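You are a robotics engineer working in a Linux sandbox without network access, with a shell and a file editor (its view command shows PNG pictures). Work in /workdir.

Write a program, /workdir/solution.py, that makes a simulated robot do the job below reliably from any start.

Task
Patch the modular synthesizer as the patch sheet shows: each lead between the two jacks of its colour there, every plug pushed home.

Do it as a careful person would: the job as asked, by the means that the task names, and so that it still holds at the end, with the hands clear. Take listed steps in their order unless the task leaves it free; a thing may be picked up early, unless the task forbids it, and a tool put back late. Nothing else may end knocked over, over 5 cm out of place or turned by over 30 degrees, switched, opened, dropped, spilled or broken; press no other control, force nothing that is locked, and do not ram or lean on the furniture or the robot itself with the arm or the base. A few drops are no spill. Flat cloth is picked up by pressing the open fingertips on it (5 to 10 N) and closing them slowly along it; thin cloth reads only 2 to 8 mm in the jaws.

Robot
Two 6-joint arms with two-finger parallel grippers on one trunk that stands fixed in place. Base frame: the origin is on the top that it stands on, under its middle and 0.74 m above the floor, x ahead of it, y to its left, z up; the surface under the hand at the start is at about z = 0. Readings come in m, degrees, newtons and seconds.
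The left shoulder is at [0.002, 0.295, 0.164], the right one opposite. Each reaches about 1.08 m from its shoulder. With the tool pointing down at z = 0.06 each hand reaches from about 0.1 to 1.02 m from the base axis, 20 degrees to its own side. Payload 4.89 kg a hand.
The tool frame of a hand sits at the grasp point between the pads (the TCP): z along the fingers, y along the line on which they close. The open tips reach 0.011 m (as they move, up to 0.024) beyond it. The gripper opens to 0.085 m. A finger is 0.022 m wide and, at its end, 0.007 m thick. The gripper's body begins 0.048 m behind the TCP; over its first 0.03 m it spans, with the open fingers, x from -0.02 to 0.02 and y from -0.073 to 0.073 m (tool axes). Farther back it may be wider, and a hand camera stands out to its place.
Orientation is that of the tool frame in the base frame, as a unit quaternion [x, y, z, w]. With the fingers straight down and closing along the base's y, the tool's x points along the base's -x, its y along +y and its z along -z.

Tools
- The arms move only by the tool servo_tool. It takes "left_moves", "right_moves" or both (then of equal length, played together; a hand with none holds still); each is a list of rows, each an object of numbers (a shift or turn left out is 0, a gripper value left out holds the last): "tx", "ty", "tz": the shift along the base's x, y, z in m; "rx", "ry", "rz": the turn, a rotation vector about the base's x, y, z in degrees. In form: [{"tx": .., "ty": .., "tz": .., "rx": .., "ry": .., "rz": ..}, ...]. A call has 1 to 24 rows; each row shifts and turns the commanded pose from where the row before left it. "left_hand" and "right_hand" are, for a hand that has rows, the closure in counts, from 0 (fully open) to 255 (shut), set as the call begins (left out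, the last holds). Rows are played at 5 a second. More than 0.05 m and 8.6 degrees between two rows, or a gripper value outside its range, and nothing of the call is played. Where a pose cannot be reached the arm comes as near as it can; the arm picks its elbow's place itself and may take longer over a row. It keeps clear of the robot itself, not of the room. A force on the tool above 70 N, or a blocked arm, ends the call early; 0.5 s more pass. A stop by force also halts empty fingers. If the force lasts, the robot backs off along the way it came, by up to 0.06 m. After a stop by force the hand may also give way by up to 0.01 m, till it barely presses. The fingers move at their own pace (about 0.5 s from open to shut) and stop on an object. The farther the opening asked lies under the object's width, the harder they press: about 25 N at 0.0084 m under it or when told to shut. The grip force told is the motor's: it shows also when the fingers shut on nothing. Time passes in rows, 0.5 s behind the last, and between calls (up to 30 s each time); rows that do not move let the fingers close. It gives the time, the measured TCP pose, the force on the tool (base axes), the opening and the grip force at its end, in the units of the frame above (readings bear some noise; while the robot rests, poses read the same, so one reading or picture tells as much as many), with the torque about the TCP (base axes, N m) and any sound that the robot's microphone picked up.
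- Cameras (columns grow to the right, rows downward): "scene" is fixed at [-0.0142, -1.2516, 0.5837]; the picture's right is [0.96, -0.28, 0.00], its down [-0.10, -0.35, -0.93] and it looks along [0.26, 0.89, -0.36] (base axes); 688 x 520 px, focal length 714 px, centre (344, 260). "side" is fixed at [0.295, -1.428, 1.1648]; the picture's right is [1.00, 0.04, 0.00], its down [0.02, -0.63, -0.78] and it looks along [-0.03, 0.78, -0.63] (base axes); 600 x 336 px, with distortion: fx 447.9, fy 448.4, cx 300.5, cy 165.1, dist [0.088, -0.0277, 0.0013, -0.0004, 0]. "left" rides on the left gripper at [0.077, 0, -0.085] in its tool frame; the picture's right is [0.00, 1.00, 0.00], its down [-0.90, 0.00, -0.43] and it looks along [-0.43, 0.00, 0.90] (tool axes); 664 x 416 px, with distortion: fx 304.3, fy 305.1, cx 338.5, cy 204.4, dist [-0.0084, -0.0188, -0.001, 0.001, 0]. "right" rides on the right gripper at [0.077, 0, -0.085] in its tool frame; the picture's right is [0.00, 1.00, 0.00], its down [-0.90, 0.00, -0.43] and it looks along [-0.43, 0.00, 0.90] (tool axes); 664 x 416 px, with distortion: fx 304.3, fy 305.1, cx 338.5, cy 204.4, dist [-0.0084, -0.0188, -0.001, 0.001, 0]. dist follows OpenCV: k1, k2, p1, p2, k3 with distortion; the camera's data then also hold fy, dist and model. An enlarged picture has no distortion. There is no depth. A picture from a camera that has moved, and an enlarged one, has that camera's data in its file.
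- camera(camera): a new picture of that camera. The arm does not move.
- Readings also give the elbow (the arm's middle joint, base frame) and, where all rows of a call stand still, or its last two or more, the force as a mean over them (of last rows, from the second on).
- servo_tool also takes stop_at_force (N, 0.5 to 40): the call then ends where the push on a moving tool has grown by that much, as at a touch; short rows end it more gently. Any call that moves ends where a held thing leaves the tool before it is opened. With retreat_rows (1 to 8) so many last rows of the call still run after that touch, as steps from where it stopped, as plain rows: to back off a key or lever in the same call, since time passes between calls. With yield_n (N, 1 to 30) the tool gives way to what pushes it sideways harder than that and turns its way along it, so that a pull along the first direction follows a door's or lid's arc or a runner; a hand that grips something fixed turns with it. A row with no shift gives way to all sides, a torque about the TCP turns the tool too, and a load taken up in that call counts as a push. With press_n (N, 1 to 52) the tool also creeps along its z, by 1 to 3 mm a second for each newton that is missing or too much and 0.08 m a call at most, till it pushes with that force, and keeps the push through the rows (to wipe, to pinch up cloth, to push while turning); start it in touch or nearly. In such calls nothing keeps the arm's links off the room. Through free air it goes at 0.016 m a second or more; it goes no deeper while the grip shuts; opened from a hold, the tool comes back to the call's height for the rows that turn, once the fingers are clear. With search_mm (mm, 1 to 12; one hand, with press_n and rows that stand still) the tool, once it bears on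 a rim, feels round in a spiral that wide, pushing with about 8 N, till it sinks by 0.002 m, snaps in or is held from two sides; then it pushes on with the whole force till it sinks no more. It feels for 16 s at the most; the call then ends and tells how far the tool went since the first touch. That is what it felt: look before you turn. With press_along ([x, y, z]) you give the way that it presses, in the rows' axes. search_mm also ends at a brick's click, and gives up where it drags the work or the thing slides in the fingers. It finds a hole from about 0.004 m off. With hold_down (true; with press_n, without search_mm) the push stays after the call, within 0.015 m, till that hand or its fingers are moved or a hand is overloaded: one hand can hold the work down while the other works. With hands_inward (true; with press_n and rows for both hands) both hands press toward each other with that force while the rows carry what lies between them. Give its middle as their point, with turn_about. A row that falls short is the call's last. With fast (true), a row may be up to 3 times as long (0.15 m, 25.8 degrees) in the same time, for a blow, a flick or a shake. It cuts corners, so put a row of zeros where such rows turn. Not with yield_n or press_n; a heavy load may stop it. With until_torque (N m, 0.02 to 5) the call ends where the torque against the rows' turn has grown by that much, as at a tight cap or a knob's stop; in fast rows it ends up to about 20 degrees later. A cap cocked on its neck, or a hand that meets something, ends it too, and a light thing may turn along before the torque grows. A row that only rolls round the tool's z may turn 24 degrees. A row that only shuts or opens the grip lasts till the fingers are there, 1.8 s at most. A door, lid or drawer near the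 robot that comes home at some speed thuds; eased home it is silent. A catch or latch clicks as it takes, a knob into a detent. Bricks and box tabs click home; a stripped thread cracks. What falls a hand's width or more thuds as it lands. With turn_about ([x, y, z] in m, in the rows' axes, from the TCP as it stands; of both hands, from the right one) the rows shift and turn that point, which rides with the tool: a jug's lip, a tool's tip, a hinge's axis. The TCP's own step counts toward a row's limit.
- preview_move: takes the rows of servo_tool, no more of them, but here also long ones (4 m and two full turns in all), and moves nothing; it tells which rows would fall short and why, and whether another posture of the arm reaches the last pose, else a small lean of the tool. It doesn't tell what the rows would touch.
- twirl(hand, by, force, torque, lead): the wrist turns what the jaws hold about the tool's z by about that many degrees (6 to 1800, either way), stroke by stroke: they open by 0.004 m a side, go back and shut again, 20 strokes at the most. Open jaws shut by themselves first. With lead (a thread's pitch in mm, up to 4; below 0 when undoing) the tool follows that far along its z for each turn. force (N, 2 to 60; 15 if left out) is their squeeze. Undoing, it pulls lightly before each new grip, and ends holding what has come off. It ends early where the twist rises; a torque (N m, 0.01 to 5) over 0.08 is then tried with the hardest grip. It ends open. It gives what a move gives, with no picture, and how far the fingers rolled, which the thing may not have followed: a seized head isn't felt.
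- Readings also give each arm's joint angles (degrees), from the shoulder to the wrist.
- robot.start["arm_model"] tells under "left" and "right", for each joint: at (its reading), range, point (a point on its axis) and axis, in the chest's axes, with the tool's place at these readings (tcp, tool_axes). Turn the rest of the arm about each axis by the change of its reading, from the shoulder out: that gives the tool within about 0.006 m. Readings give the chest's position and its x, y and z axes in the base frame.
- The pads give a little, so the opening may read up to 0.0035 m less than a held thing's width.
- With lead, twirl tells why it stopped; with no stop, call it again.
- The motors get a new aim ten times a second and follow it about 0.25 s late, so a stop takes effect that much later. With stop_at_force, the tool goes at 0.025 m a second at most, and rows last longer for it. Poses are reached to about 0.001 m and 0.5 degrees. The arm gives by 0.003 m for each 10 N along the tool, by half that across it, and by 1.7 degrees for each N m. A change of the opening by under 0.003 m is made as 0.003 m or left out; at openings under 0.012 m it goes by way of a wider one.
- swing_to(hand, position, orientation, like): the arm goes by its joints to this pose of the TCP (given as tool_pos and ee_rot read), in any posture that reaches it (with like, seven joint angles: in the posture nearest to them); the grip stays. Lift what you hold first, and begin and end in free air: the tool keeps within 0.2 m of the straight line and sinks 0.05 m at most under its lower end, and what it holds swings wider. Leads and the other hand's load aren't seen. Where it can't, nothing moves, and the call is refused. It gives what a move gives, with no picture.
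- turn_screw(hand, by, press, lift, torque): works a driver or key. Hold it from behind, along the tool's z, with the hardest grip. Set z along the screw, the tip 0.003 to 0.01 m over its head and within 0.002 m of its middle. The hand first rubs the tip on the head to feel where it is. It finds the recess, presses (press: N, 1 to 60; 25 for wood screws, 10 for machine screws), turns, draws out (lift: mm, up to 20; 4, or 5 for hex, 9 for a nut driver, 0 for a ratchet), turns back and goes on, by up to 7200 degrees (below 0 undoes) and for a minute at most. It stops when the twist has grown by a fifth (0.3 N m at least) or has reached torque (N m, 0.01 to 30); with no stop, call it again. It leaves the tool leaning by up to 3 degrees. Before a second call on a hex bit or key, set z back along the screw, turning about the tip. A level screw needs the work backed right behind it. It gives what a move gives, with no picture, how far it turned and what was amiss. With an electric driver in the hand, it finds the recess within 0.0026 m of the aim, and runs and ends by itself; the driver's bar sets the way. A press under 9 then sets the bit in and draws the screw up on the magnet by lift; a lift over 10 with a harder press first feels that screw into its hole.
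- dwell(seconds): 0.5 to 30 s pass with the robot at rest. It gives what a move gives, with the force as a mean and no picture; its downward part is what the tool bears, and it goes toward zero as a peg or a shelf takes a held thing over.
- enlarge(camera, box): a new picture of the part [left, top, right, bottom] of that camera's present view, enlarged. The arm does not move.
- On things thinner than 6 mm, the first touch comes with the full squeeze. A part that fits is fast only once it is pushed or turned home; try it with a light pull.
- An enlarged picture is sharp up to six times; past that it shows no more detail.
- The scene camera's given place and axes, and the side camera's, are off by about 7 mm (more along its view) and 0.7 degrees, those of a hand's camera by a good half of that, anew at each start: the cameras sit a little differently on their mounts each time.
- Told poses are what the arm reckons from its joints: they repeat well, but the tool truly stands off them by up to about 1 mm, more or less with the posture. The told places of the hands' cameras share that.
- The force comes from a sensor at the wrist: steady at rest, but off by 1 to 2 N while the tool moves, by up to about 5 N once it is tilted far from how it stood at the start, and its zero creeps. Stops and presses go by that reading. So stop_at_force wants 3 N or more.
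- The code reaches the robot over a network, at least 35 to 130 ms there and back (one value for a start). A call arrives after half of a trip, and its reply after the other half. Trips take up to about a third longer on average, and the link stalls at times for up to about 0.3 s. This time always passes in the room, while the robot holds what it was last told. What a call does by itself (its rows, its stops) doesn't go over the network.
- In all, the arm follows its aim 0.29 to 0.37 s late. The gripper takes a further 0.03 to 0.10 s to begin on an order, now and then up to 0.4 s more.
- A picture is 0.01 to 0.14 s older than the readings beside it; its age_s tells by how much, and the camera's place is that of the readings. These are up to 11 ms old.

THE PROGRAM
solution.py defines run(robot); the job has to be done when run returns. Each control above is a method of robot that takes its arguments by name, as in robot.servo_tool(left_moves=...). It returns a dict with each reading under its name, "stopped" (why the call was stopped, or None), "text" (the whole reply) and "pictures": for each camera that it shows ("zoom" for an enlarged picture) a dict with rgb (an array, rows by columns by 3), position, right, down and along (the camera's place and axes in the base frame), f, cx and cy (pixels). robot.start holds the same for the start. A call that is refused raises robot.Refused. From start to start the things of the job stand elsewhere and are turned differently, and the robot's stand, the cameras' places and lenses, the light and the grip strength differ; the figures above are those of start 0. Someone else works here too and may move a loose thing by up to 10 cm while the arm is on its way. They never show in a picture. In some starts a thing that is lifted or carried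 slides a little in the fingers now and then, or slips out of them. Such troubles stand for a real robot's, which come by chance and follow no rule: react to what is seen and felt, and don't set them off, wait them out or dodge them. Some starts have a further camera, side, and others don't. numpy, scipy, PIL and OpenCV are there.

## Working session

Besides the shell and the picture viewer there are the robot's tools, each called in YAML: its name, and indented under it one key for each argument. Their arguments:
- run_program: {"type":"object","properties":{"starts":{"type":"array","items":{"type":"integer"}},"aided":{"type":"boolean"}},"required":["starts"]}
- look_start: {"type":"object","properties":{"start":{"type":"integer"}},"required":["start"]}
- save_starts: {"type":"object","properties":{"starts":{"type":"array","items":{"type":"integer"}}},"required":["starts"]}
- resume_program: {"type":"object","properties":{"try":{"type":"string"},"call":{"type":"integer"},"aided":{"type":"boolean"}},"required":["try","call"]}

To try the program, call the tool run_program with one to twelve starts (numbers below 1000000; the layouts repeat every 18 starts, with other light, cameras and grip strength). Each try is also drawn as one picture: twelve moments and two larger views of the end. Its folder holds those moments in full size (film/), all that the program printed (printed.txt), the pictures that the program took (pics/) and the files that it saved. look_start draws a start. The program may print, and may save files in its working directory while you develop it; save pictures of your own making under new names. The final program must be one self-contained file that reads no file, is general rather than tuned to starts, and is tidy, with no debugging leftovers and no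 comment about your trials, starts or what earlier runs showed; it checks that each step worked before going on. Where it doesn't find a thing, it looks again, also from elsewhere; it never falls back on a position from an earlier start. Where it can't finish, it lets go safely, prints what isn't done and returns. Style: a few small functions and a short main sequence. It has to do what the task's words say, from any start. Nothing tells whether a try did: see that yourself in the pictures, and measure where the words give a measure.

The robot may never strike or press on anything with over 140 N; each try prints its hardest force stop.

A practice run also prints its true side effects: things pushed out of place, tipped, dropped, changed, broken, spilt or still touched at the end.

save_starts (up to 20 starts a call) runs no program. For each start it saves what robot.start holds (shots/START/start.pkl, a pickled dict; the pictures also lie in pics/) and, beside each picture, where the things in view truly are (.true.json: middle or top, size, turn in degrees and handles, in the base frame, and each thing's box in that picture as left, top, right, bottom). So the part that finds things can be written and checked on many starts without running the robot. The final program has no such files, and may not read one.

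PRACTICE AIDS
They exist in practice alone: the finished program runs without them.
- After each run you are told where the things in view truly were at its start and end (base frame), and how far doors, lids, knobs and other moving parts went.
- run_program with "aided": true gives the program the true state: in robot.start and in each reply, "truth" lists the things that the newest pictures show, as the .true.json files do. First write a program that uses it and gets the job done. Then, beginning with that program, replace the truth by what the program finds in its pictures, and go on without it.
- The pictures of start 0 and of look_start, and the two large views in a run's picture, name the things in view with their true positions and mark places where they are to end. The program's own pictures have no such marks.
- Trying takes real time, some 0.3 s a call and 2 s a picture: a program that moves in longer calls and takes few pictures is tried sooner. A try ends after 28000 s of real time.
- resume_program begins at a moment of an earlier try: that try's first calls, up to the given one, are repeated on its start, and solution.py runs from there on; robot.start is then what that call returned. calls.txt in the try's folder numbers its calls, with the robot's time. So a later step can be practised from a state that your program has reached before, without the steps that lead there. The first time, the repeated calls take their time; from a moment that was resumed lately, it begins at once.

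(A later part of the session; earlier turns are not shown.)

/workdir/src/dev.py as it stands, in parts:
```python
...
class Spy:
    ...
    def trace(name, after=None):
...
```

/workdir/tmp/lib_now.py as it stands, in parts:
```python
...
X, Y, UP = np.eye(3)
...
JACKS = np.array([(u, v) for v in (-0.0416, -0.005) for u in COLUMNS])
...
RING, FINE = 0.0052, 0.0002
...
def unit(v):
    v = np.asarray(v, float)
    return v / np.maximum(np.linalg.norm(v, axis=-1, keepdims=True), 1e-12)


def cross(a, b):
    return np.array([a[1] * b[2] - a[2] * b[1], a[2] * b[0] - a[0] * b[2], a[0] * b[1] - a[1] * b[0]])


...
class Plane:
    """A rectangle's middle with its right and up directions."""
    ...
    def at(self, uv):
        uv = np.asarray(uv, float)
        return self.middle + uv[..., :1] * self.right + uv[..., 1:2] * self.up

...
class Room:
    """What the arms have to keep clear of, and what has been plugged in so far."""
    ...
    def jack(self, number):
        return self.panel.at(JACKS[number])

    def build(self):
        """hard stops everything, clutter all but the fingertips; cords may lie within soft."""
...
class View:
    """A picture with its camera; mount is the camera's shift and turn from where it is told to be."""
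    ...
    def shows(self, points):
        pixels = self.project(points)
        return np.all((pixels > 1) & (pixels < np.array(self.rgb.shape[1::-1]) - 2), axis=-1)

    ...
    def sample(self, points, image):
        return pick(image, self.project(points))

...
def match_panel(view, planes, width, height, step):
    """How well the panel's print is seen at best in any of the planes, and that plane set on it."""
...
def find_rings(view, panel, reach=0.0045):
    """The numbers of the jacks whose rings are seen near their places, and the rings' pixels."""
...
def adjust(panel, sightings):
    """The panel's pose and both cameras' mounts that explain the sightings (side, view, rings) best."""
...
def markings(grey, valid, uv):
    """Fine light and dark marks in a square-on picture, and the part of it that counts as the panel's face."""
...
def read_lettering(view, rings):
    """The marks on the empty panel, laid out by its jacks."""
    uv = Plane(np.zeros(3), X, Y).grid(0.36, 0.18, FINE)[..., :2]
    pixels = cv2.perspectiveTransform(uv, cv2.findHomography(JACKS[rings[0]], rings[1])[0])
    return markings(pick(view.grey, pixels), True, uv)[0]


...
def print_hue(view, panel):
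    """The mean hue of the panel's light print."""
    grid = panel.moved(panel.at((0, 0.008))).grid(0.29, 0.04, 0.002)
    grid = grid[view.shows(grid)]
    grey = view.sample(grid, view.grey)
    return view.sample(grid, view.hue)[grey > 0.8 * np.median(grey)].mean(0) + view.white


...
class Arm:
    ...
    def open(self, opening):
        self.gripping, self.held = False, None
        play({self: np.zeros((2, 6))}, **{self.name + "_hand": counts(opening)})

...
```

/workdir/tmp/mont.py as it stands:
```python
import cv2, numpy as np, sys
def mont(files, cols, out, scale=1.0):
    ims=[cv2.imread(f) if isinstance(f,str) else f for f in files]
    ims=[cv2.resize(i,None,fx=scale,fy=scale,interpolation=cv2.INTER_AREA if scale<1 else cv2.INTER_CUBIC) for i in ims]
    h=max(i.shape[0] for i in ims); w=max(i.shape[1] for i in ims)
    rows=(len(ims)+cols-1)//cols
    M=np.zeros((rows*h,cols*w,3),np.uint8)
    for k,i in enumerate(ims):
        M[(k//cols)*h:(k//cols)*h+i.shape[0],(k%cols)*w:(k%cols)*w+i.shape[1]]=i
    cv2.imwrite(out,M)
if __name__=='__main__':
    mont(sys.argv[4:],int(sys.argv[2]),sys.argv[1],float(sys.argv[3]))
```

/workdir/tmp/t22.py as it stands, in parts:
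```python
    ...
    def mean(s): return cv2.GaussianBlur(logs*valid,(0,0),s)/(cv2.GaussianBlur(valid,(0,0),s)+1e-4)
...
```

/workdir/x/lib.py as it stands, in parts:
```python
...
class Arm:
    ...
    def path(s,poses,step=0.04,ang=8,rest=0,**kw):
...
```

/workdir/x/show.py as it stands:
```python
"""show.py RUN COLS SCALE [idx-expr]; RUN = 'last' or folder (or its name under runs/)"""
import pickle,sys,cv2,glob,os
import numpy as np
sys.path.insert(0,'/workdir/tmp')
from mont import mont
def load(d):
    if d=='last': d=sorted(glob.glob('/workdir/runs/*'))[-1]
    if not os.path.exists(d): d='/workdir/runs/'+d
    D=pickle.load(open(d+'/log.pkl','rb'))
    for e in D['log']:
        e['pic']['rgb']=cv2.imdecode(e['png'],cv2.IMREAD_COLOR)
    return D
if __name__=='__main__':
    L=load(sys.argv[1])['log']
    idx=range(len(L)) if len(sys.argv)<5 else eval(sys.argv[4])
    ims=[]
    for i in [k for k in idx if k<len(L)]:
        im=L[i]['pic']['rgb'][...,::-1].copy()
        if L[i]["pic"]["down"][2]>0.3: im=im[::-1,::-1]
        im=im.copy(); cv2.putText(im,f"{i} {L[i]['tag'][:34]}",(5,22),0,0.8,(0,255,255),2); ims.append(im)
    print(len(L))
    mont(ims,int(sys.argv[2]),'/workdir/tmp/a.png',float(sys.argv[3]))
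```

```bash
cd /workdir && sed -n '8,40p' runs/026_start13/trace.txt | cut -c1-200; echo; sed -n '8,60p' runs/026_start1/trace.txt | cut -c1-220; cat x/pics.py
```

```text
[57 t107.8 p23]  find still_there red ['0.97 [0.1861 0.2145 0.0051] [-0.07 -0.99  0.1 ] err [-0.9 -0.9  1.9]']
[57 t107.8 p23] still_there True
[59 t112.5 p23]  creep left False rest mm [-0.5  0.7 -0.2] F [0.1 0.5 0.7] w 0.0229
[60 t113.9 p23] pick_up
[70 t148.2 p25]  find hanging_plug red ['1.00 [ 0.2058 -0.0005  0.1657] [-0.03  0.14 -0.99] err [0.9 1.9 1.9]']
[76 t156.0 p27]  find hanging_plug red ['1.00 [ 0.2062 -0.0013  0.1935] [-0.02  0.11 -0.99] err [0.6 1.5 2.1]']
[80 t162.6 p28] check_hold right True 0.0107 0.1 true-held(n,y,a) [([-0.9,  0.1, -1.7])]
[80 t162.6 p28] catch right red 50 ok
[80 t162.6 p28] check_hold left False 0.0107 None true-held(n,y,a) [([16.8, -0.2,  3.7])]
[83 t171.1 p28] pass_on
[89 t178.3 p30]  find hanging_plug red ['0.99 [0.2451 0.0001 0.2178] [ 0.12  0.05 -0.99] err [ 0.1 -1.5  1.8]']
[94 t186.4 p32]  find hanging_plug red ['0.98 [ 0.2446 -0.0007  0.2179] [ 0.1   0.04 -0.99] err [ 0.4 -0.9  1.7]']
[98 t192.9 p33] check_hold left True 0.0107 -0.7 true-held(n,y,a) [([-0.8, -0.5, -1.6])]
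[98 t192.9 p33] catch left red 95 ok
[99 t192.9 p34] check_hold right True 0.0107 -0.4 true-held(n,y,a) [([-1.1, -0.1, -1. ])]
[102 t208.9 p34] approach
[104 t210.2 p35] check_hold left True 0.0107 -1.9 true-held(n,y,a) [([-0.5,  0.2, -1. ])]
[107 t217.2 p35]  bear take_aim [ 0.   0.  -2.1] strain [ 0.  -0.2 -2. ] F [-1.9 -0.5  4.1] w 0.0107
[109 t218.7 p36] find_jack MISS
[109 t218.7 p36] take_aim 0 195 MISS
[113 t231.2 p37] check_hold left True 0.0107 -0.7 true-held(n,y,a) [([-0.4,  0.1, -2. ])]
[116 t238.0 p37]  bear take_aim [ 0.   0.  -1.5] strain [ 0.   0.1 -1.4] F [-1.6  1.   2.3] w 0.0107
[118 t239.3 p38] find_jack MISS
[118 t239.3 p38] take_aim 0 90 MISS
[122 t251.4 p39] check_hold left True 0.0107 -1.2 true-held(n,y,a) [([-0.7, -0.3, -1.2])]
[125 t258.3 p39]  bear take_aim [ 0.   0.  -1.7] strain [-0.1  0.  -1.5] F [-1.  -2.3  4.1] w 0.0107
[127 t259.9 p40] find_jack MISS
[127 t259.9 p40] take_aim 0 195 MISS
[127 t259.9 p40] plug_in TROUBLE the red plug did not go into jack 0
[135 t280.0 p42] pass_on
[140 t286.3 p44]  find hanging_plug red ['1.00 [ 0.2487 -0.0017  0.2136] [ 0.11  0.02 -0.99] err [ 0.5 -1.1  2. ]']
[145 t294.3 p46]  find hanging_plug red ['1.00 [ 0.2478 -0.0019  0.2138] [ 0.08 -0.01 -1.  ] err [ 1.1 -1.2  1.7]']
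[149 t300.9 p47] check_hold left True 0.0107 -0.4 true-held(n,y,a) [([-1. , -0.2, -1.7])]

[58 t111.4 p23]  find still_there red ['1.00 [0.2107 0.0747 0.0063] [-0.05 -1.    0.05] err [-0.2  1.8  0.2]']
[58 t111.4 p23] still_there True
[60 t116.3 p23]  creep left False rest mm [ 0.3  0.2 -0.7] F [-0.5  0.1  0.1] w 0.0227
[61 t117.7 p23] pick_up
[71 t152.1 p25]  find hanging_plug red ['0.97 [ 0.206  -0.0239  0.1833] [-0.03  0.09 -1.  ] err [-0.3 -2.1  1.2]']
[76 t158.9 p27]  find hanging_plug red ['1.00 [ 0.2061 -0.0245  0.1833] [-0.01  0.06 -1.  ] err [-0.2 -1.9  1.2]']
[80 t165.5 p28] check_hold right True 0.0109 -0.2 true-held(n,y,a) [([ 1. , -0.7, -1. ])]
[80 t165.5 p28] catch right red 50 ok
[80 t165.5 p28] check_hold left False 0.0109 None true-held(n,y,a) [([ 7.5,  0.3, -0.8])]
[83 t174.2 p28] pass_on
[88 t180.7 p30]  find hanging_plug red ['1.00 [ 0.2511 -0.0165  0.222 ] [ 0.21 -0.04 -0.98] err [-0.9  2.1  2.8]']
[93 t186.8 p32]  find hanging_plug red ['1.00 [ 0.2514 -0.0152  0.2224] [ 0.22 -0.01 -0.98] err [-1.1  1.1  2.3]']
[97 t192.9 p33] check_hold left True 0.0109 -0.5 true-held(n,y,a) [([ 1.1, -0.4, -1.9])]
[97 t192.9 p33] catch left red 95 ok
[98 t192.9 p34] check_hold right True 0.0109 -0.4 true-held(n,y,a) [([ 1.2,  0.2, -1. ])]
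[101 t209.2 p34] approach
[103 t210.7 p35] check_hold left True 0.0109 2.2 true-held(n,y,a) [([ 2.1,  0.4, -1.6])]
[106 t218.1 p35]  bear take_aim [ 0.   0.  -1.5] strain [-0.1 -0.1 -1.5] F [ 0.7 -1.9  5.2] w 0.0109
[108 t219.7 p36] find_jack [-1.2  1.8  0. ]
[108 t219.7 p36] take_aim 0 195 [-2.8 -2.1 -2.2]
[111 t224.0 p36] sink 1.2
[114 t228.5 p36] sink 0.2
[120 t239.1 p36] sink 6.9
[120 t239.1 p36] feel_in left 195 ok
[121 t241.9 p36]  bear push_home [  0.    0.  -13.1] strain [-0.5 -0.1 -8. ] F [ 6.4 -5.7 25.6] w 0.0109
[126 t250.8 p36] push_shoulder MISS
[128 t256.3 p36]   force leave/push_home/plug_in [0.6, 3.4, -51.0] [6.3, 6.4, 14.0]
[129 t258.0 p36]   EVENT leave/push_home/plug_in stopped in row 6 (left hand): the force on the tool passed its limit at 80 N (the readings are from after the stop); the commanded pose is now the mea []
[129 t258.0 p36] push_home TROUBLE a move was stopped (stopped in row 6 (left hand): the force on the tool passed its limit at 80 N (the readings are from after the stop); the commanded pose is now the measured one)
[134 t267.2 p39] check_hold right True 0.0109 -1.1 true-held(n,y,a) [([ 1.3,  0.6, -0.7])]
[137 t274.9 p39]  bear take_aim [ 0.   0.  -1.5] strain [-0.1  0.3 -1.6] F [-0.8  3.8  1.3] w 0.0109
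[139 t276.5 p40] find_jack [-0.   0.4  0. ]
[139 t276.5 p40] take_aim 12 105 [-5.5  0.3 -3. ]
[142 t280.8 p40] sink -1.5
[145 t285.1 p40] sink -1.8
[148 t289.6 p40] sink 1.0
[151 t293.8 p40] sink -1.6
[154 t298.2 p40] sink -0.5
[157 t302.3 p40] sink -1.8
[160 t306.4 p40] sink 0.1
[163 t310.7 p40] sink -1.9
[163 t310.7 p40] feel_in right 105 MISS
[166 t316.2 p41] check_hold right True 0.0109 -1.3 true-held(n,y,a) [([ 1.7,  0.7, -0.3])]
[169 t323.9 p41]  bear take_aim [ 0.   0.  -1.5] strain [-0.4  0.3 -1.7] F [-0.1  2.9  1.8] w 0.0109
[171 t325.5 p42] find_jack [0.6 0.8 0. ]
[171 t325.5 p42] take_aim 12 75 [-5.7  0.5 -3. ]
[174 t329.8 p42] sink -1.1
[177 t333.8 p42] sink -1.9
[180 t338.1 p42] sink 0.8
[183 t342.1 p42] sink -1.8
[186 t346.5 p42] sink -0.0
[189 t350.6 p42] sink -1.9
[192 t354.4 p42] sink -0.4
"""pics.py COLS SCALE RUN:i,j,... RUN:i ... (negative indices allowed; f3 = film frame, F = last film frame)"""
import sys,glob; sys.path[:0]=['/workdir/tmp','/workdir/x']
import cv2
from show import load
from mont import mont
ims=[]
for spec in sys.argv[3:]:
    run,idx=spec.split(':'); L=None
    for i in idx.split(','):
        if i[0]=='f':
            im=cv2.imread(sorted(glob.glob(f'/workdir/runs/{run}/film/*'))[int(i[1:])]); im=cv2.resize(im[40:471],(664,416)); tag=i
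        else:
            L=L or load(run)['log']; e=L[int(i)]; im=e['pic']['rgb'][...,::-1]
            if e['pic']['down'][2]>0.3: im=im[::-1,::-1]
            tag=f"{int(i)%len(L)} {e['tag'][:22]}"
        im=im.copy(); cv2.putText(im,f"{run[-8:].split('t')[-1]}: {tag}",(5,22),0,0.8,(0,255,255),2); ims.append(im)
mont(ims,int(sys.argv[1]),'/workdir/tmp/a.png',float(sys.argv[2]))
```

```bash
cd /workdir && python x/pics.py 3 0.8 026_start1:34,35,36,37,38,39 026_start13:34,35,37 026_start2:34,35,36; grep -n -A22 "approach" runs/026_start2/trace.txt | head -48 | cut -c1-200
```

```text
23:[100 t196.1 p34] approach
24-[102 t197.3 p35] check_hold left True 0.0107 -1.1 true-held(n,y,a) [([-1.2, -0.8, -0.7])]
25-[105 t203.9 p35]  bear take_aim [ 0.   0.  -2.2] strain [-0.2 -0.3 -2. ] F [-0.7 -0.8  6. ] w 0.0107
26-[107 t205.3 p36] find_jack [-1.2  2.   0. ]
27-[107 t205.3 p36] take_aim 0 195 [ 0.1 -2.2 -0.4]
28-[110 t210.5 p36] sink 8.3
29-[110 t210.5 p36] feel_in left 195 ok
30-[111 t213.0 p36]   snap bear/bear/push_home
31-[111 t213.0 p36]  bear push_home [  0.    0.  -11.7] strain [-0.4 -0.2 -6. ] F [ 1.3 -4.2 16.9] w 0.0107
32-[114 t220.2 p36]   force leave/push_home/plug_in [4.0, 0.7, -27.7] [1.3, 6.2, 10.2]
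33-[115 t224.2 p36]   EVENT leave/push_home/plug_in  ['heard: pop, thud']
34-[118 t228.2 p36] push_home 0 ok z {} unseen [0]
35-[118 t228.2 p36] plug_in
36-[120 t232.2 p37] check_hold right True 0.0113 -3.1 true-held(n,y,a) [([-1.5, -0. , -0.4])]
37-[123 t239.1 p37]  bear take_aim [ 0.   0.  -1.5] strain [-0.3  0.3 -1.6] F [-1.   1.3 -1.3] w 0.0107
38-[125 t240.4 p38] find_jack [-1.4 -2.8  0. ]
39-[125 t240.4 p38] take_aim 12 105 [-2.3  0.6 -2.8]
40-[128 t244.6 p38] sink -0.4
41-[131 t248.6 p38] sink 0.2
42-[134 t252.8 p38] sink 0.9
43-[137 t257.0 p38] sink 0.9
44-[143 t266.1 p38] sink 3.2
45-[149 t275.5 p38] sink 5.1
--
146:[509 t1016.0 p135] approach
147-[511 t1017.2 p136] check_hold left True 0.0107 -1.4 true-held(n,y,a) [([-0.8, -0.9, -0.8])]
148-[514 t1023.7 p136]  bear take_aim [ 0.   0.  -1.9] strain [-0.1 -0.1 -1.7] F [ 0.7 -1.1  5.5] w 0.0107
149-[516 t1025.0 p137] find_jack [-1.6  1.8  0. ]
150-[516 t1025.0 p137] take_aim 1 195 [ 0.8 -2.3 -0.7]
151-[519 t1030.2 p137] sink 8.1
152-[519 t1030.2 p137] feel_in left 195 ok
153-[520 t1032.6 p137]   snap bear/bear/push_home
154-[520 t1032.6 p137]  bear push_home [  0.    0.  -11.9] strain [ 0.2 -0.2 -5.8] F [ 1.3 -6.  24.9] w 0.0107
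155-[527 t1048.2 p137] push_home 1 ok z {} unseen []
156-[527 t1048.2 p137] plug_in
157-[529 t1052.1 p138] check_hold right True 0.0107 -0.7 true-held(n,y,a) [([-1.4,  0.2, -1.7])]
158-[532 t1059.0 p138]  bear take_aim [ 0.   0.  -1.5] strain [-0.1 -0.  -1.3] F [ 1.3 -2.   1.5] w 0.0107
159-[534 t1060.1 p139] find_jack [-1.4 -4.2  0. ]
160-[534 t1060.1 p139] take_aim 16 105 [ 1.1  0.7 -1.5]
161-[540 t1069.8 p139] sink 7.0
162-[540 t1069.8 p139] feel_in right 105 ok
163-[541 t1072.4 p139]   snap bear/bear/push_home
164-[541 t1072.4 p139]  bear push_home [  0.   0. -13.] strain [-0.9  0.1 -5.4] F [ 3.2 -2.9 10. ] w 0.0107
165-[548 t1089.6 p139] push_home 16 ok z {} unseen []
166-[548 t1089.6 p139] plug_in
167-[557 t1109.8 p143] examine same 1:-0.4,-,1.0,0.3 16:1.0,1.1,1.2,1.0
168-[557 t1109.8 p143]  find rough_places blue []
--
```

View /workdir/tmp/a.png

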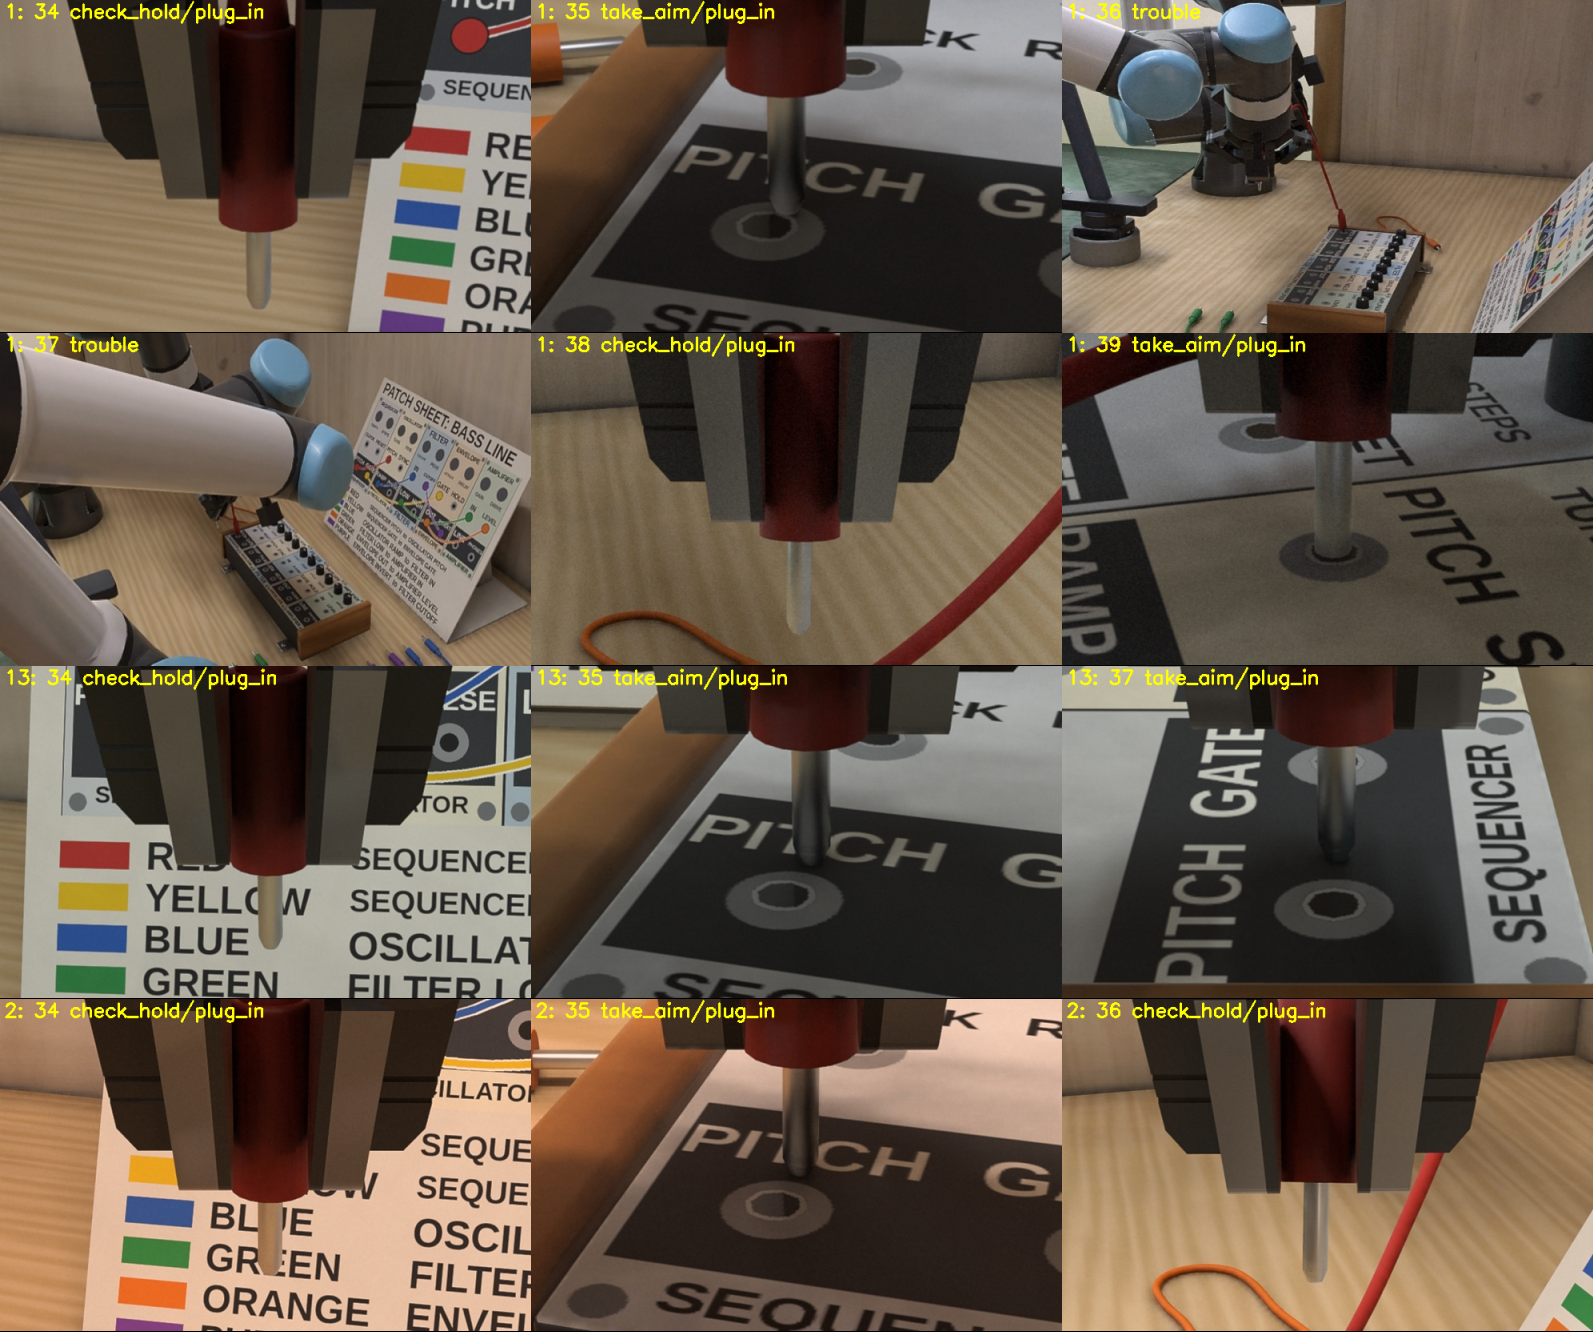

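```bash
cd /workdir && cat > tmp/t33.py <<'E'
import sys,re,glob,collections,numpy as np
rows=[]
for d in sorted(glob.glob('/workdir/runs/'+sys.argv[1])):
    cur=None
    for l in open(d+'/trace.txt'):
        m=re.search(r'take_aim (\d+) (\d+) \[(.*)\]',l)
        if m: cur=dict(run=d.split('start')[-1],jack=int(m[1]),h=int(m[2]),off=np.array(m[3].split(),float),sinks=[],sh=None,hold=last,fj=fj); rows.append(cur)
        if 'check_hold' in l: last=l.split('True ')[-1].strip()[7:]
        if 'find_jack' in l: fj=l.split('find_jack')[1].strip()
        m=re.search(r'sink (-?[\d.]+)',l)
        if m and cur: cur['sinks'].append(float(m[1]))
        m=re.search(r'push_shoulder (\w+)',l)
        if m and cur: cur['sh']=m[1]
        m=re.search(r'push_home (\d+) (\w+) z (.*)',l)
        if m and cur: cur['z']=m[2]+' '+m[3]
by=collections.defaultdict(list)
for r in rows: by[r['jack'],r['h']].append(r)
for k in sorted(by):
    o=np.array([r['off'] for r in by[k]]); print(k,len(o),'mean',o.mean(0).round(1),'sd',o.std(0).round(1),'first-hop',sum(len(r['sinks'])==1 for r in by[k]),'shoulder',sum(r['sh'] is not None for r in by[k]))
for r in rows:
    if len(r['sinks'])>1 or r['sh']=='MISS' or r['sinks'][-1]<7.3: print(r['run'],r['jack'],r['h'],r['off'],r['sinks'],r['sh'],r.get('z','')[:40],r['hold'].replace('true-held(n,y,a)',''))
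E
python tmp/t33.py '026_*'
```

```text
(0, 90) 1 mean [ 3.6  0.2 -1. ] sd [0. 0. 0.] first-hop 1 shoulder 0
(0, 180) 2 mean [-0.2 -2.1 -1.6] sd [1.4 0.6 0. ] first-hop 2 shoulder 0
(0, 195) 10 mean [-0.2 -2.3 -1.2] sd [1.1 0.3 0.6] first-hop 9 shoulder 1
(1, 180) 10 mean [ 0.2 -1.8 -1.2] sd [0.9 0.3 0.4] first-hop 8 shoulder 0
(1, 195) 2 mean [ 0.1 -2.2 -1.2] sd [0.7 0.1 0.5] first-hop 2 shoulder 0
(2, 180) 12 mean [ 0.7 -1.  -1. ] sd [0.7 0.3 0.5] first-hop 12 shoulder 2
(4, 180) 12 mean [ 0.2 -0.2 -1.2] sd [1.  0.3 0.5] first-hop 11 shoulder 1
(6, 165) 1 mean [-0.1  1.3 -1.4] sd [0. 0. 0.] first-hop 1 shoulder 0
(6, 180) 11 mean [ 0.2  0.7 -1.2] sd [1.4 0.3 0.7] first-hop 11 shoulder 0
(7, 90) 6 mean [ 1.5 -0.3 -1.5] sd [1.  0.5 0.3] first-hop 3 shoulder 1
(7, 105) 6 mean [ 0.6  0.2 -1.2] sd [1.  0.4 0.4] first-hop 4 shoulder 0
(12, 75) 1 mean [-5.7  0.5 -3. ] sd [0. 0. 0.] first-hop 0 shoulder 0
(12, 90) 2 mean [-2.2  0.7 -1.6] sd [1.  0.3 0.6] first-hop 2 shoulder 0
(12, 105) 12 mean [-1.8  0.1 -1.7] sd [2.1 0.6 0.9] first-hop 9 shoulder 1
(14, 105) 12 mean [ 0.1  0.5 -1.1] sd [0.7 0.4 0.3] first-hop 9 shoulder 1
(15, 180) 12 mean [ 0.1 -0.  -1.2] sd [0.8 0.4 0.3] first-hop 11 shoulder 0
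(16, 105) 12 mean [ 0.7  0.5 -1.3] sd [0.8 0.5 0.4] first-hop 9 shoulder 0
(18, 90) 3 mean [ 2.4  0.4 -1.2] sd [0.3 0.3 0.2] first-hop 2 shoulder 0
(18, 105) 9 mean [ 1.5  0.9 -1.4] sd [0.9 0.4 0.3] first-hop 6 shoulder 1
(19, 90) 9 mean [ 2.5  0.3 -1.1] sd [1.1 0.5 0.4] first-hop 8 shoulder 0
(19, 105) 3 mean [ 2.2  0.7 -1.5] sd [0.7 0.3 0.3] first-hop 1 shoulder 0
0 18 105 [ 1.3  1.4 -1.8] [0.9, 0.8, 0.1, 0.6, 7.6] None ok {12: 60} unseen [7, 15] -0.5  [([-0.1,  0.7, -1.8])]
0 19 90 [ 3.7  0.7 -1.6] [0.7, 1.1, 0.9, 0.6, 8.5] None ok {12: 60} unseen [7, 15] -0.8  [([-1. , -0. , -1.8])]
1 0 195 [-2.8 -2.1 -2.2] [1.2, 0.2, 6.9] MISS  2.2  [([ 2.1,  0.4, -1.6])]
1 12 105 [-5.5  0.3 -3. ] [-1.5, -1.8, 1.0, -1.6, -0.5, -1.8, 0.1, -1.9] None  -1.1  [([ 1.3,  0.6, -0.7])]
1 12 75 [-5.7  0.5 -3. ] [-1.1, -1.9, 0.8, -1.8, -0.0, -1.9, -0.4, -1.9] None  -1.3  [([ 1.7,  0.7, -0.3])]
1 12 105 [-6.7 -0.  -3.7] [0.8, -1.7, -1.0, -2.2, -1.4, -2.3, -2.0, -2.4] None  -1.0  [([ 1.5,  0.3, -0.9])]
1 2 180 [ 0.6 -0.6 -1.4] [7.2] ok ok {} unseen [] -1.7  [([ 1.2, -0.1, -1.4])]
1 1 180 [-0.2 -1.6 -1.3] [0.7, 8.7] None ok {} unseen [] -0.8  [([-0.2, -0.5, -0.5])]
1 7 105 [ 0.2 -0.2 -1.1] [0.8, 8.2] None ok {} unseen [7] -0.5  []
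1 4 180 [-2.4 -0.  -2.2] [0.8, 7.8] MISS MISS {4: 64} unseen [7, 15] -0.2  [([ 1. , -0.1, -1.2])]
1 12 90 [-3.2  0.4 -1. ] [7.1] None ok {} unseen [7, 15] 0.2  [([ 1.4,  0.3, -1. ])]
10 15 180 [-0.1 -0.1 -1.3] [0.9, 7.7] None ok {} unseen [7, 15] -0.8  []
11 1 180 [ 0.3 -2.3 -1.3] [1.2, 8.0] None ok {} unseen [] -0.9  [([ 0.1,  0.3, -1.6])]
13 16 105 [ 0.7 -0.3 -1.9] [0.3, 8.2] None ok {} unseen [] -0.0  [([-0.1,  0.1, -1.5])]
14 7 90 [ 1.4  0.1 -1. ] [1.1, 7.4] None ok {} unseen [7] -0.5  []
15 7 105 [-0.1  0.8 -1.2] [0.8, 8.1] None ok {} unseen [7] -0.5  []
16 14 105 [-1.   0.6 -1.1] [1.4, 1.4, 0.3, 0.1, 8.3] None ok {} unseen [] -0.7  [([ 0.3, -0.3, -1.3])]
16 16 105 [-0.8  0.8 -1.4] [1.3, 9.1] None ok {} unseen [] -0.6  [([ 0.7, -0.3, -1.5])]
16 18 105 [ 0.5  1.3 -1.3] [1.3, -0.1, 1.3, 0.4, 8.3] None ok {} unseen [7, 15] -0.6  [([ 0.4, -0. , -1.2])]
16 19 105 [ 1.3  1.1 -1.1] [1.3, 8.0] None ok {} unseen [7, 15] -0.5  [([ 0.4, -0.3, -1.3])]
17 14 105 [ 0.2  0.4 -1.7] [0.8, 8.9] None ok {} unseen [] -0.4  [([-1.2,  0. , -2.1])]
17 18 105 [ 1.7  0.5 -2. ] [1.0, 7.7] None ok {4: 60} unseen [7, 15] -0.9  [([-1.1, -0.5, -1.9])]
2 12 105 [-2.3  0.6 -2.8] [-0.4, 0.2, 0.9, 0.9, 3.2, 5.1] MISS MISS {} unseen [0, 12] -3.1  [([-1.5, -0. , -0.4])]
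2 16 105 [ 1.1  0.7 -1.5] [7.0] None ok {} unseen [] -0.7  [([-1.4,  0.2, -1.7])]
2 2 180 [ 2.4 -1.   0.6] [8.1] MISS MISS {2: 64} unseen [] -0.1  [([-2.8, -0.1,  0.1])]
2 14 105 [ 1.   1.2 -0.9] [1.3, 7.9] ok ok {2: 64} unseen [] -0.3  [([-1.5,  0.7, -1. ])]
2 19 105 [ 3.   0.6 -1.8] [0.8, 8.5] None ok {} unseen [7, 15] 0.6  [([-2. ,  0.7, -1.8])]
5 0 180 [ 1.2 -2.7 -1.6] [6.8] None ok {} unseen [] 0.3  [([ 0.1,  0.1, -1.7])]
5 7 90 [-0.5 -1.2 -2. ] [1.0, 7.0] ok ok {12: 60} unseen [7] 1.7  []
5 18 90 [ 2.8  0.1 -1.5] [1.2, 0.0, 8.4] None ok {12: 60} unseen [7, 15] -0.2  [([-1.4, -0.4, -1.8])]
9 1 180 [ 2.5 -2.  -0.3] [7.0] None ok {} unseen [] -0.6  [([-0.7,  0.1, -0.6])]
9 16 105 [ 0.6  0.3 -1.4] [1.0, 1.3, 0.0, 1.1, 8.0] None ok {} unseen [] -1.1  [([-0.4, -0.4, -2.3])]
9 7 90 [ 2.1 -0.6 -1.4] [1.0, 6.9] None ok {} unseen [7] -0.4  []
```

```bash
cd /workdir && cat x/show.py | head -30; ls tmp/t2*.py; grep -l find_jack tmp/t*.py; python - <<'E'
import sys; sys.path[:0]=['/workdir/tmp','/workdir/x']
from show import load
L=load('026_start13'); print(L.keys()); print([(i,e['tag']) for i,e in enumerate(L['log'][:20])])
E
```

```text
"""show.py RUN COLS SCALE [idx-expr]; RUN = 'last' or folder (or its name under runs/)"""
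import pickle,sys,cv2,glob,os
import numpy as np
sys.path.insert(0,'/workdir/tmp')
from mont import mont
def load(d):
    if d=='last': d=sorted(glob.glob('/workdir/runs/*'))[-1]
    if not os.path.exists(d): d='/workdir/runs/'+d
    D=pickle.load(open(d+'/log.pkl','rb'))
    for e in D['log']:
        e['pic']['rgb']=cv2.imdecode(e['png'],cv2.IMREAD_COLOR)
    return D
if __name__=='__main__':
    L=load(sys.argv[1])['log']
    idx=range(len(L)) if len(sys.argv)<5 else eval(sys.argv[4])
    ims=[]
    for i in [k for k in idx if k<len(L)]:
        im=L[i]['pic']['rgb'][...,::-1].copy()
        if L[i]["pic"]["down"][2]>0.3: im=im[::-1,::-1]
        im=im.copy(); cv2.putText(im,f"{i} {L[i]['tag'][:34]}",(5,22),0,0.8,(0,255,255),2); ims.append(im)
    print(len(L))
    mont(ims,int(sys.argv[2]),'/workdir/tmp/a.png',float(sys.argv[3]))
tmp/t2.py
tmp/t20.py
tmp/t21.py
tmp/t22.py
tmp/t23.py
tmp/t24.py
tmp/t25.py
tmp/t33.py
dict_keys(['log', 'finds', 'panel', 'sheet'])
[(0, 'locate_panel/survey'), (1, 'sheet_sightings/survey'), (2, 'calibrate/survey'), (3, 'calibrate/survey'), (4, 'calibrate/survey'), (5, 'calibrate/survey'), (6, 'calibrate/survey'), (7, 'calibrate/survey'), (8, 'calibrate/survey'), (9, 'calibrate/survey'), (10, 'calibrate/survey'), (11, 'calibrate/survey'), (12, 'calibrate/survey'), (13, 'calibrate/survey'), (14, 'sheet_sightings/survey'), (15, 'survey/run'), (16, 'desk_views/rough_places'), (17, 'desk_views/rough_places'), (18, 'desk_views/rough_places'), (19, 'lying_plugs/pick_up')]
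```

```bash
cd /workdir && cat > tmp/recal.py <<'E'
import sys; sys.path[:0]=['/workdir/tmp','/workdir/x']
from off import *
from show import load
def recal(run):
    D=load(run); L=D['log']
    panel=Plane(*D['panel']); room=Room(); sightings=[]; hues={1:[],-1:[]}
    for e in L:
        if e['tag'].startswith('calibrate'):
            side=1 if e['cam']=='left' else -1
            v=View(e['pic'],np.zeros(6),np.zeros(2)); seen=match_panel(v,[panel],0.33,0.15,0.001)[1]; rings=find_rings(v,seen)
            if len(rings[0])>=8: sightings.append((side,v,rings)); hues[side].append(print_hue(v,seen))
    room.panel,mounts=adjust(panel,sightings); room.build()
    room.lettering=read_lettering(*max(sightings,key=lambda s:len(s[2][0]))[1:])
    white={s:np.median(h,0) for s,h in hues.items()}
    def view(i):
        s=1 if L[i]['cam']=='left' else -1
        return View(L[i]['pic'],mounts[s],white[s])
    return D,room,view,sightings,mounts
E
cat > tmp/t34.py <<'E'
from recal import *
D,room,view,S,m=recal('026_start13')
print([len(s[2][0]) for s in S])
ims=[]
for i in (35,37):
    v=view(i); jack=0
    uv = Plane(np.r_[JACKS[jack], 0], X, Y).grid(0.06, 0.06, FINE)[..., :2]
    grid, place = room.panel.at(uv), room.jack(jack)
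    toward = unit((v.eye - place) * (1, 1, 0))
    along, across = (grid - place) @ toward, (grid - place) @ cross(toward, UP)
    clear = (along > -0.028) & ((along > -0.004) | (np.abs(across) > 0.003))
    dull = np.linalg.norm(v.sample(grid, v.hue), axis=2) < 0.42
    seen, valid = markings(v.sample(grid, v.grey), v.shows(grid) & clear & dull, uv)
    known = cv2.getRectSubPix(room.lettering, (421, 421), JACKS[jack] / FINE + (900, 450))
    power = np.maximum(cv2.matchTemplate(known ** 2, valid, cv2.TM_CCORR) * (seen ** 2).sum(), 1e4)
    print(cv2.minMaxLoc(cv2.matchTemplate(known, seen, cv2.TM_CCORR) / np.sqrt(power)))
    ims+= [np.pad(seen,60),known]
top=np.hstack(ims); let=room.lettering[100:800:1,58:1742]
cv2.imwrite('/workdir/tmp/a.png',np.uint8(127+127*np.vstack([top,let]))[::-1])
E
cd tmp && python t34.py; cd ..; python - <<'E'
import sys; sys.path[:0]=['/workdir/tmp','/workdir/x']
import pickle,glob,numpy as np
from off import *
P=[]
for d in glob.glob('/workdir/runs/026_*'):
    D=pickle.load(open(d+'/log.pkl','rb')); panel=Plane(*D['panel']); e=[e for e in D['log'] if e['tag'].startswith('panel_views')][-1]
    for t in e['truth']:
        if t['name'].endswith('plug') and abs(t['centre'][2]-0.059)<0.0015:
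            c=np.array(t['centre']); j=np.linalg.norm(panel.at(JACKS)[:,:2]-c[:2],axis=1).argmin()
            mid=np.array([round((panel.middle[0]-0.368)/0.05)*0.05+0.368,round(panel.middle[1]/0.05)*0.05])
            P.append((j,*(c[:2]-mid)))
P=np.array(P); col=P[:,0]%10-4.5
print(np.polyfit(col,P[:,2],1),[P[(P[:,0]>=10)==b,1].mean() for b in (0,1)])
E
```

```text
[14, 12, 12, 14, 17, 12, 18, 14, 15, 12, 13, 13]
(-0.16003912687301636, 0.8222426772117615, (62, 78), (70, 67))
(-0.1661747545003891, 0.7351868152618408, (94, 73), (86, 62))
[-0.0305 -0.0001] [np.float64(-0.041999999999999975), np.float64(-0.0050000000000000044)]
```

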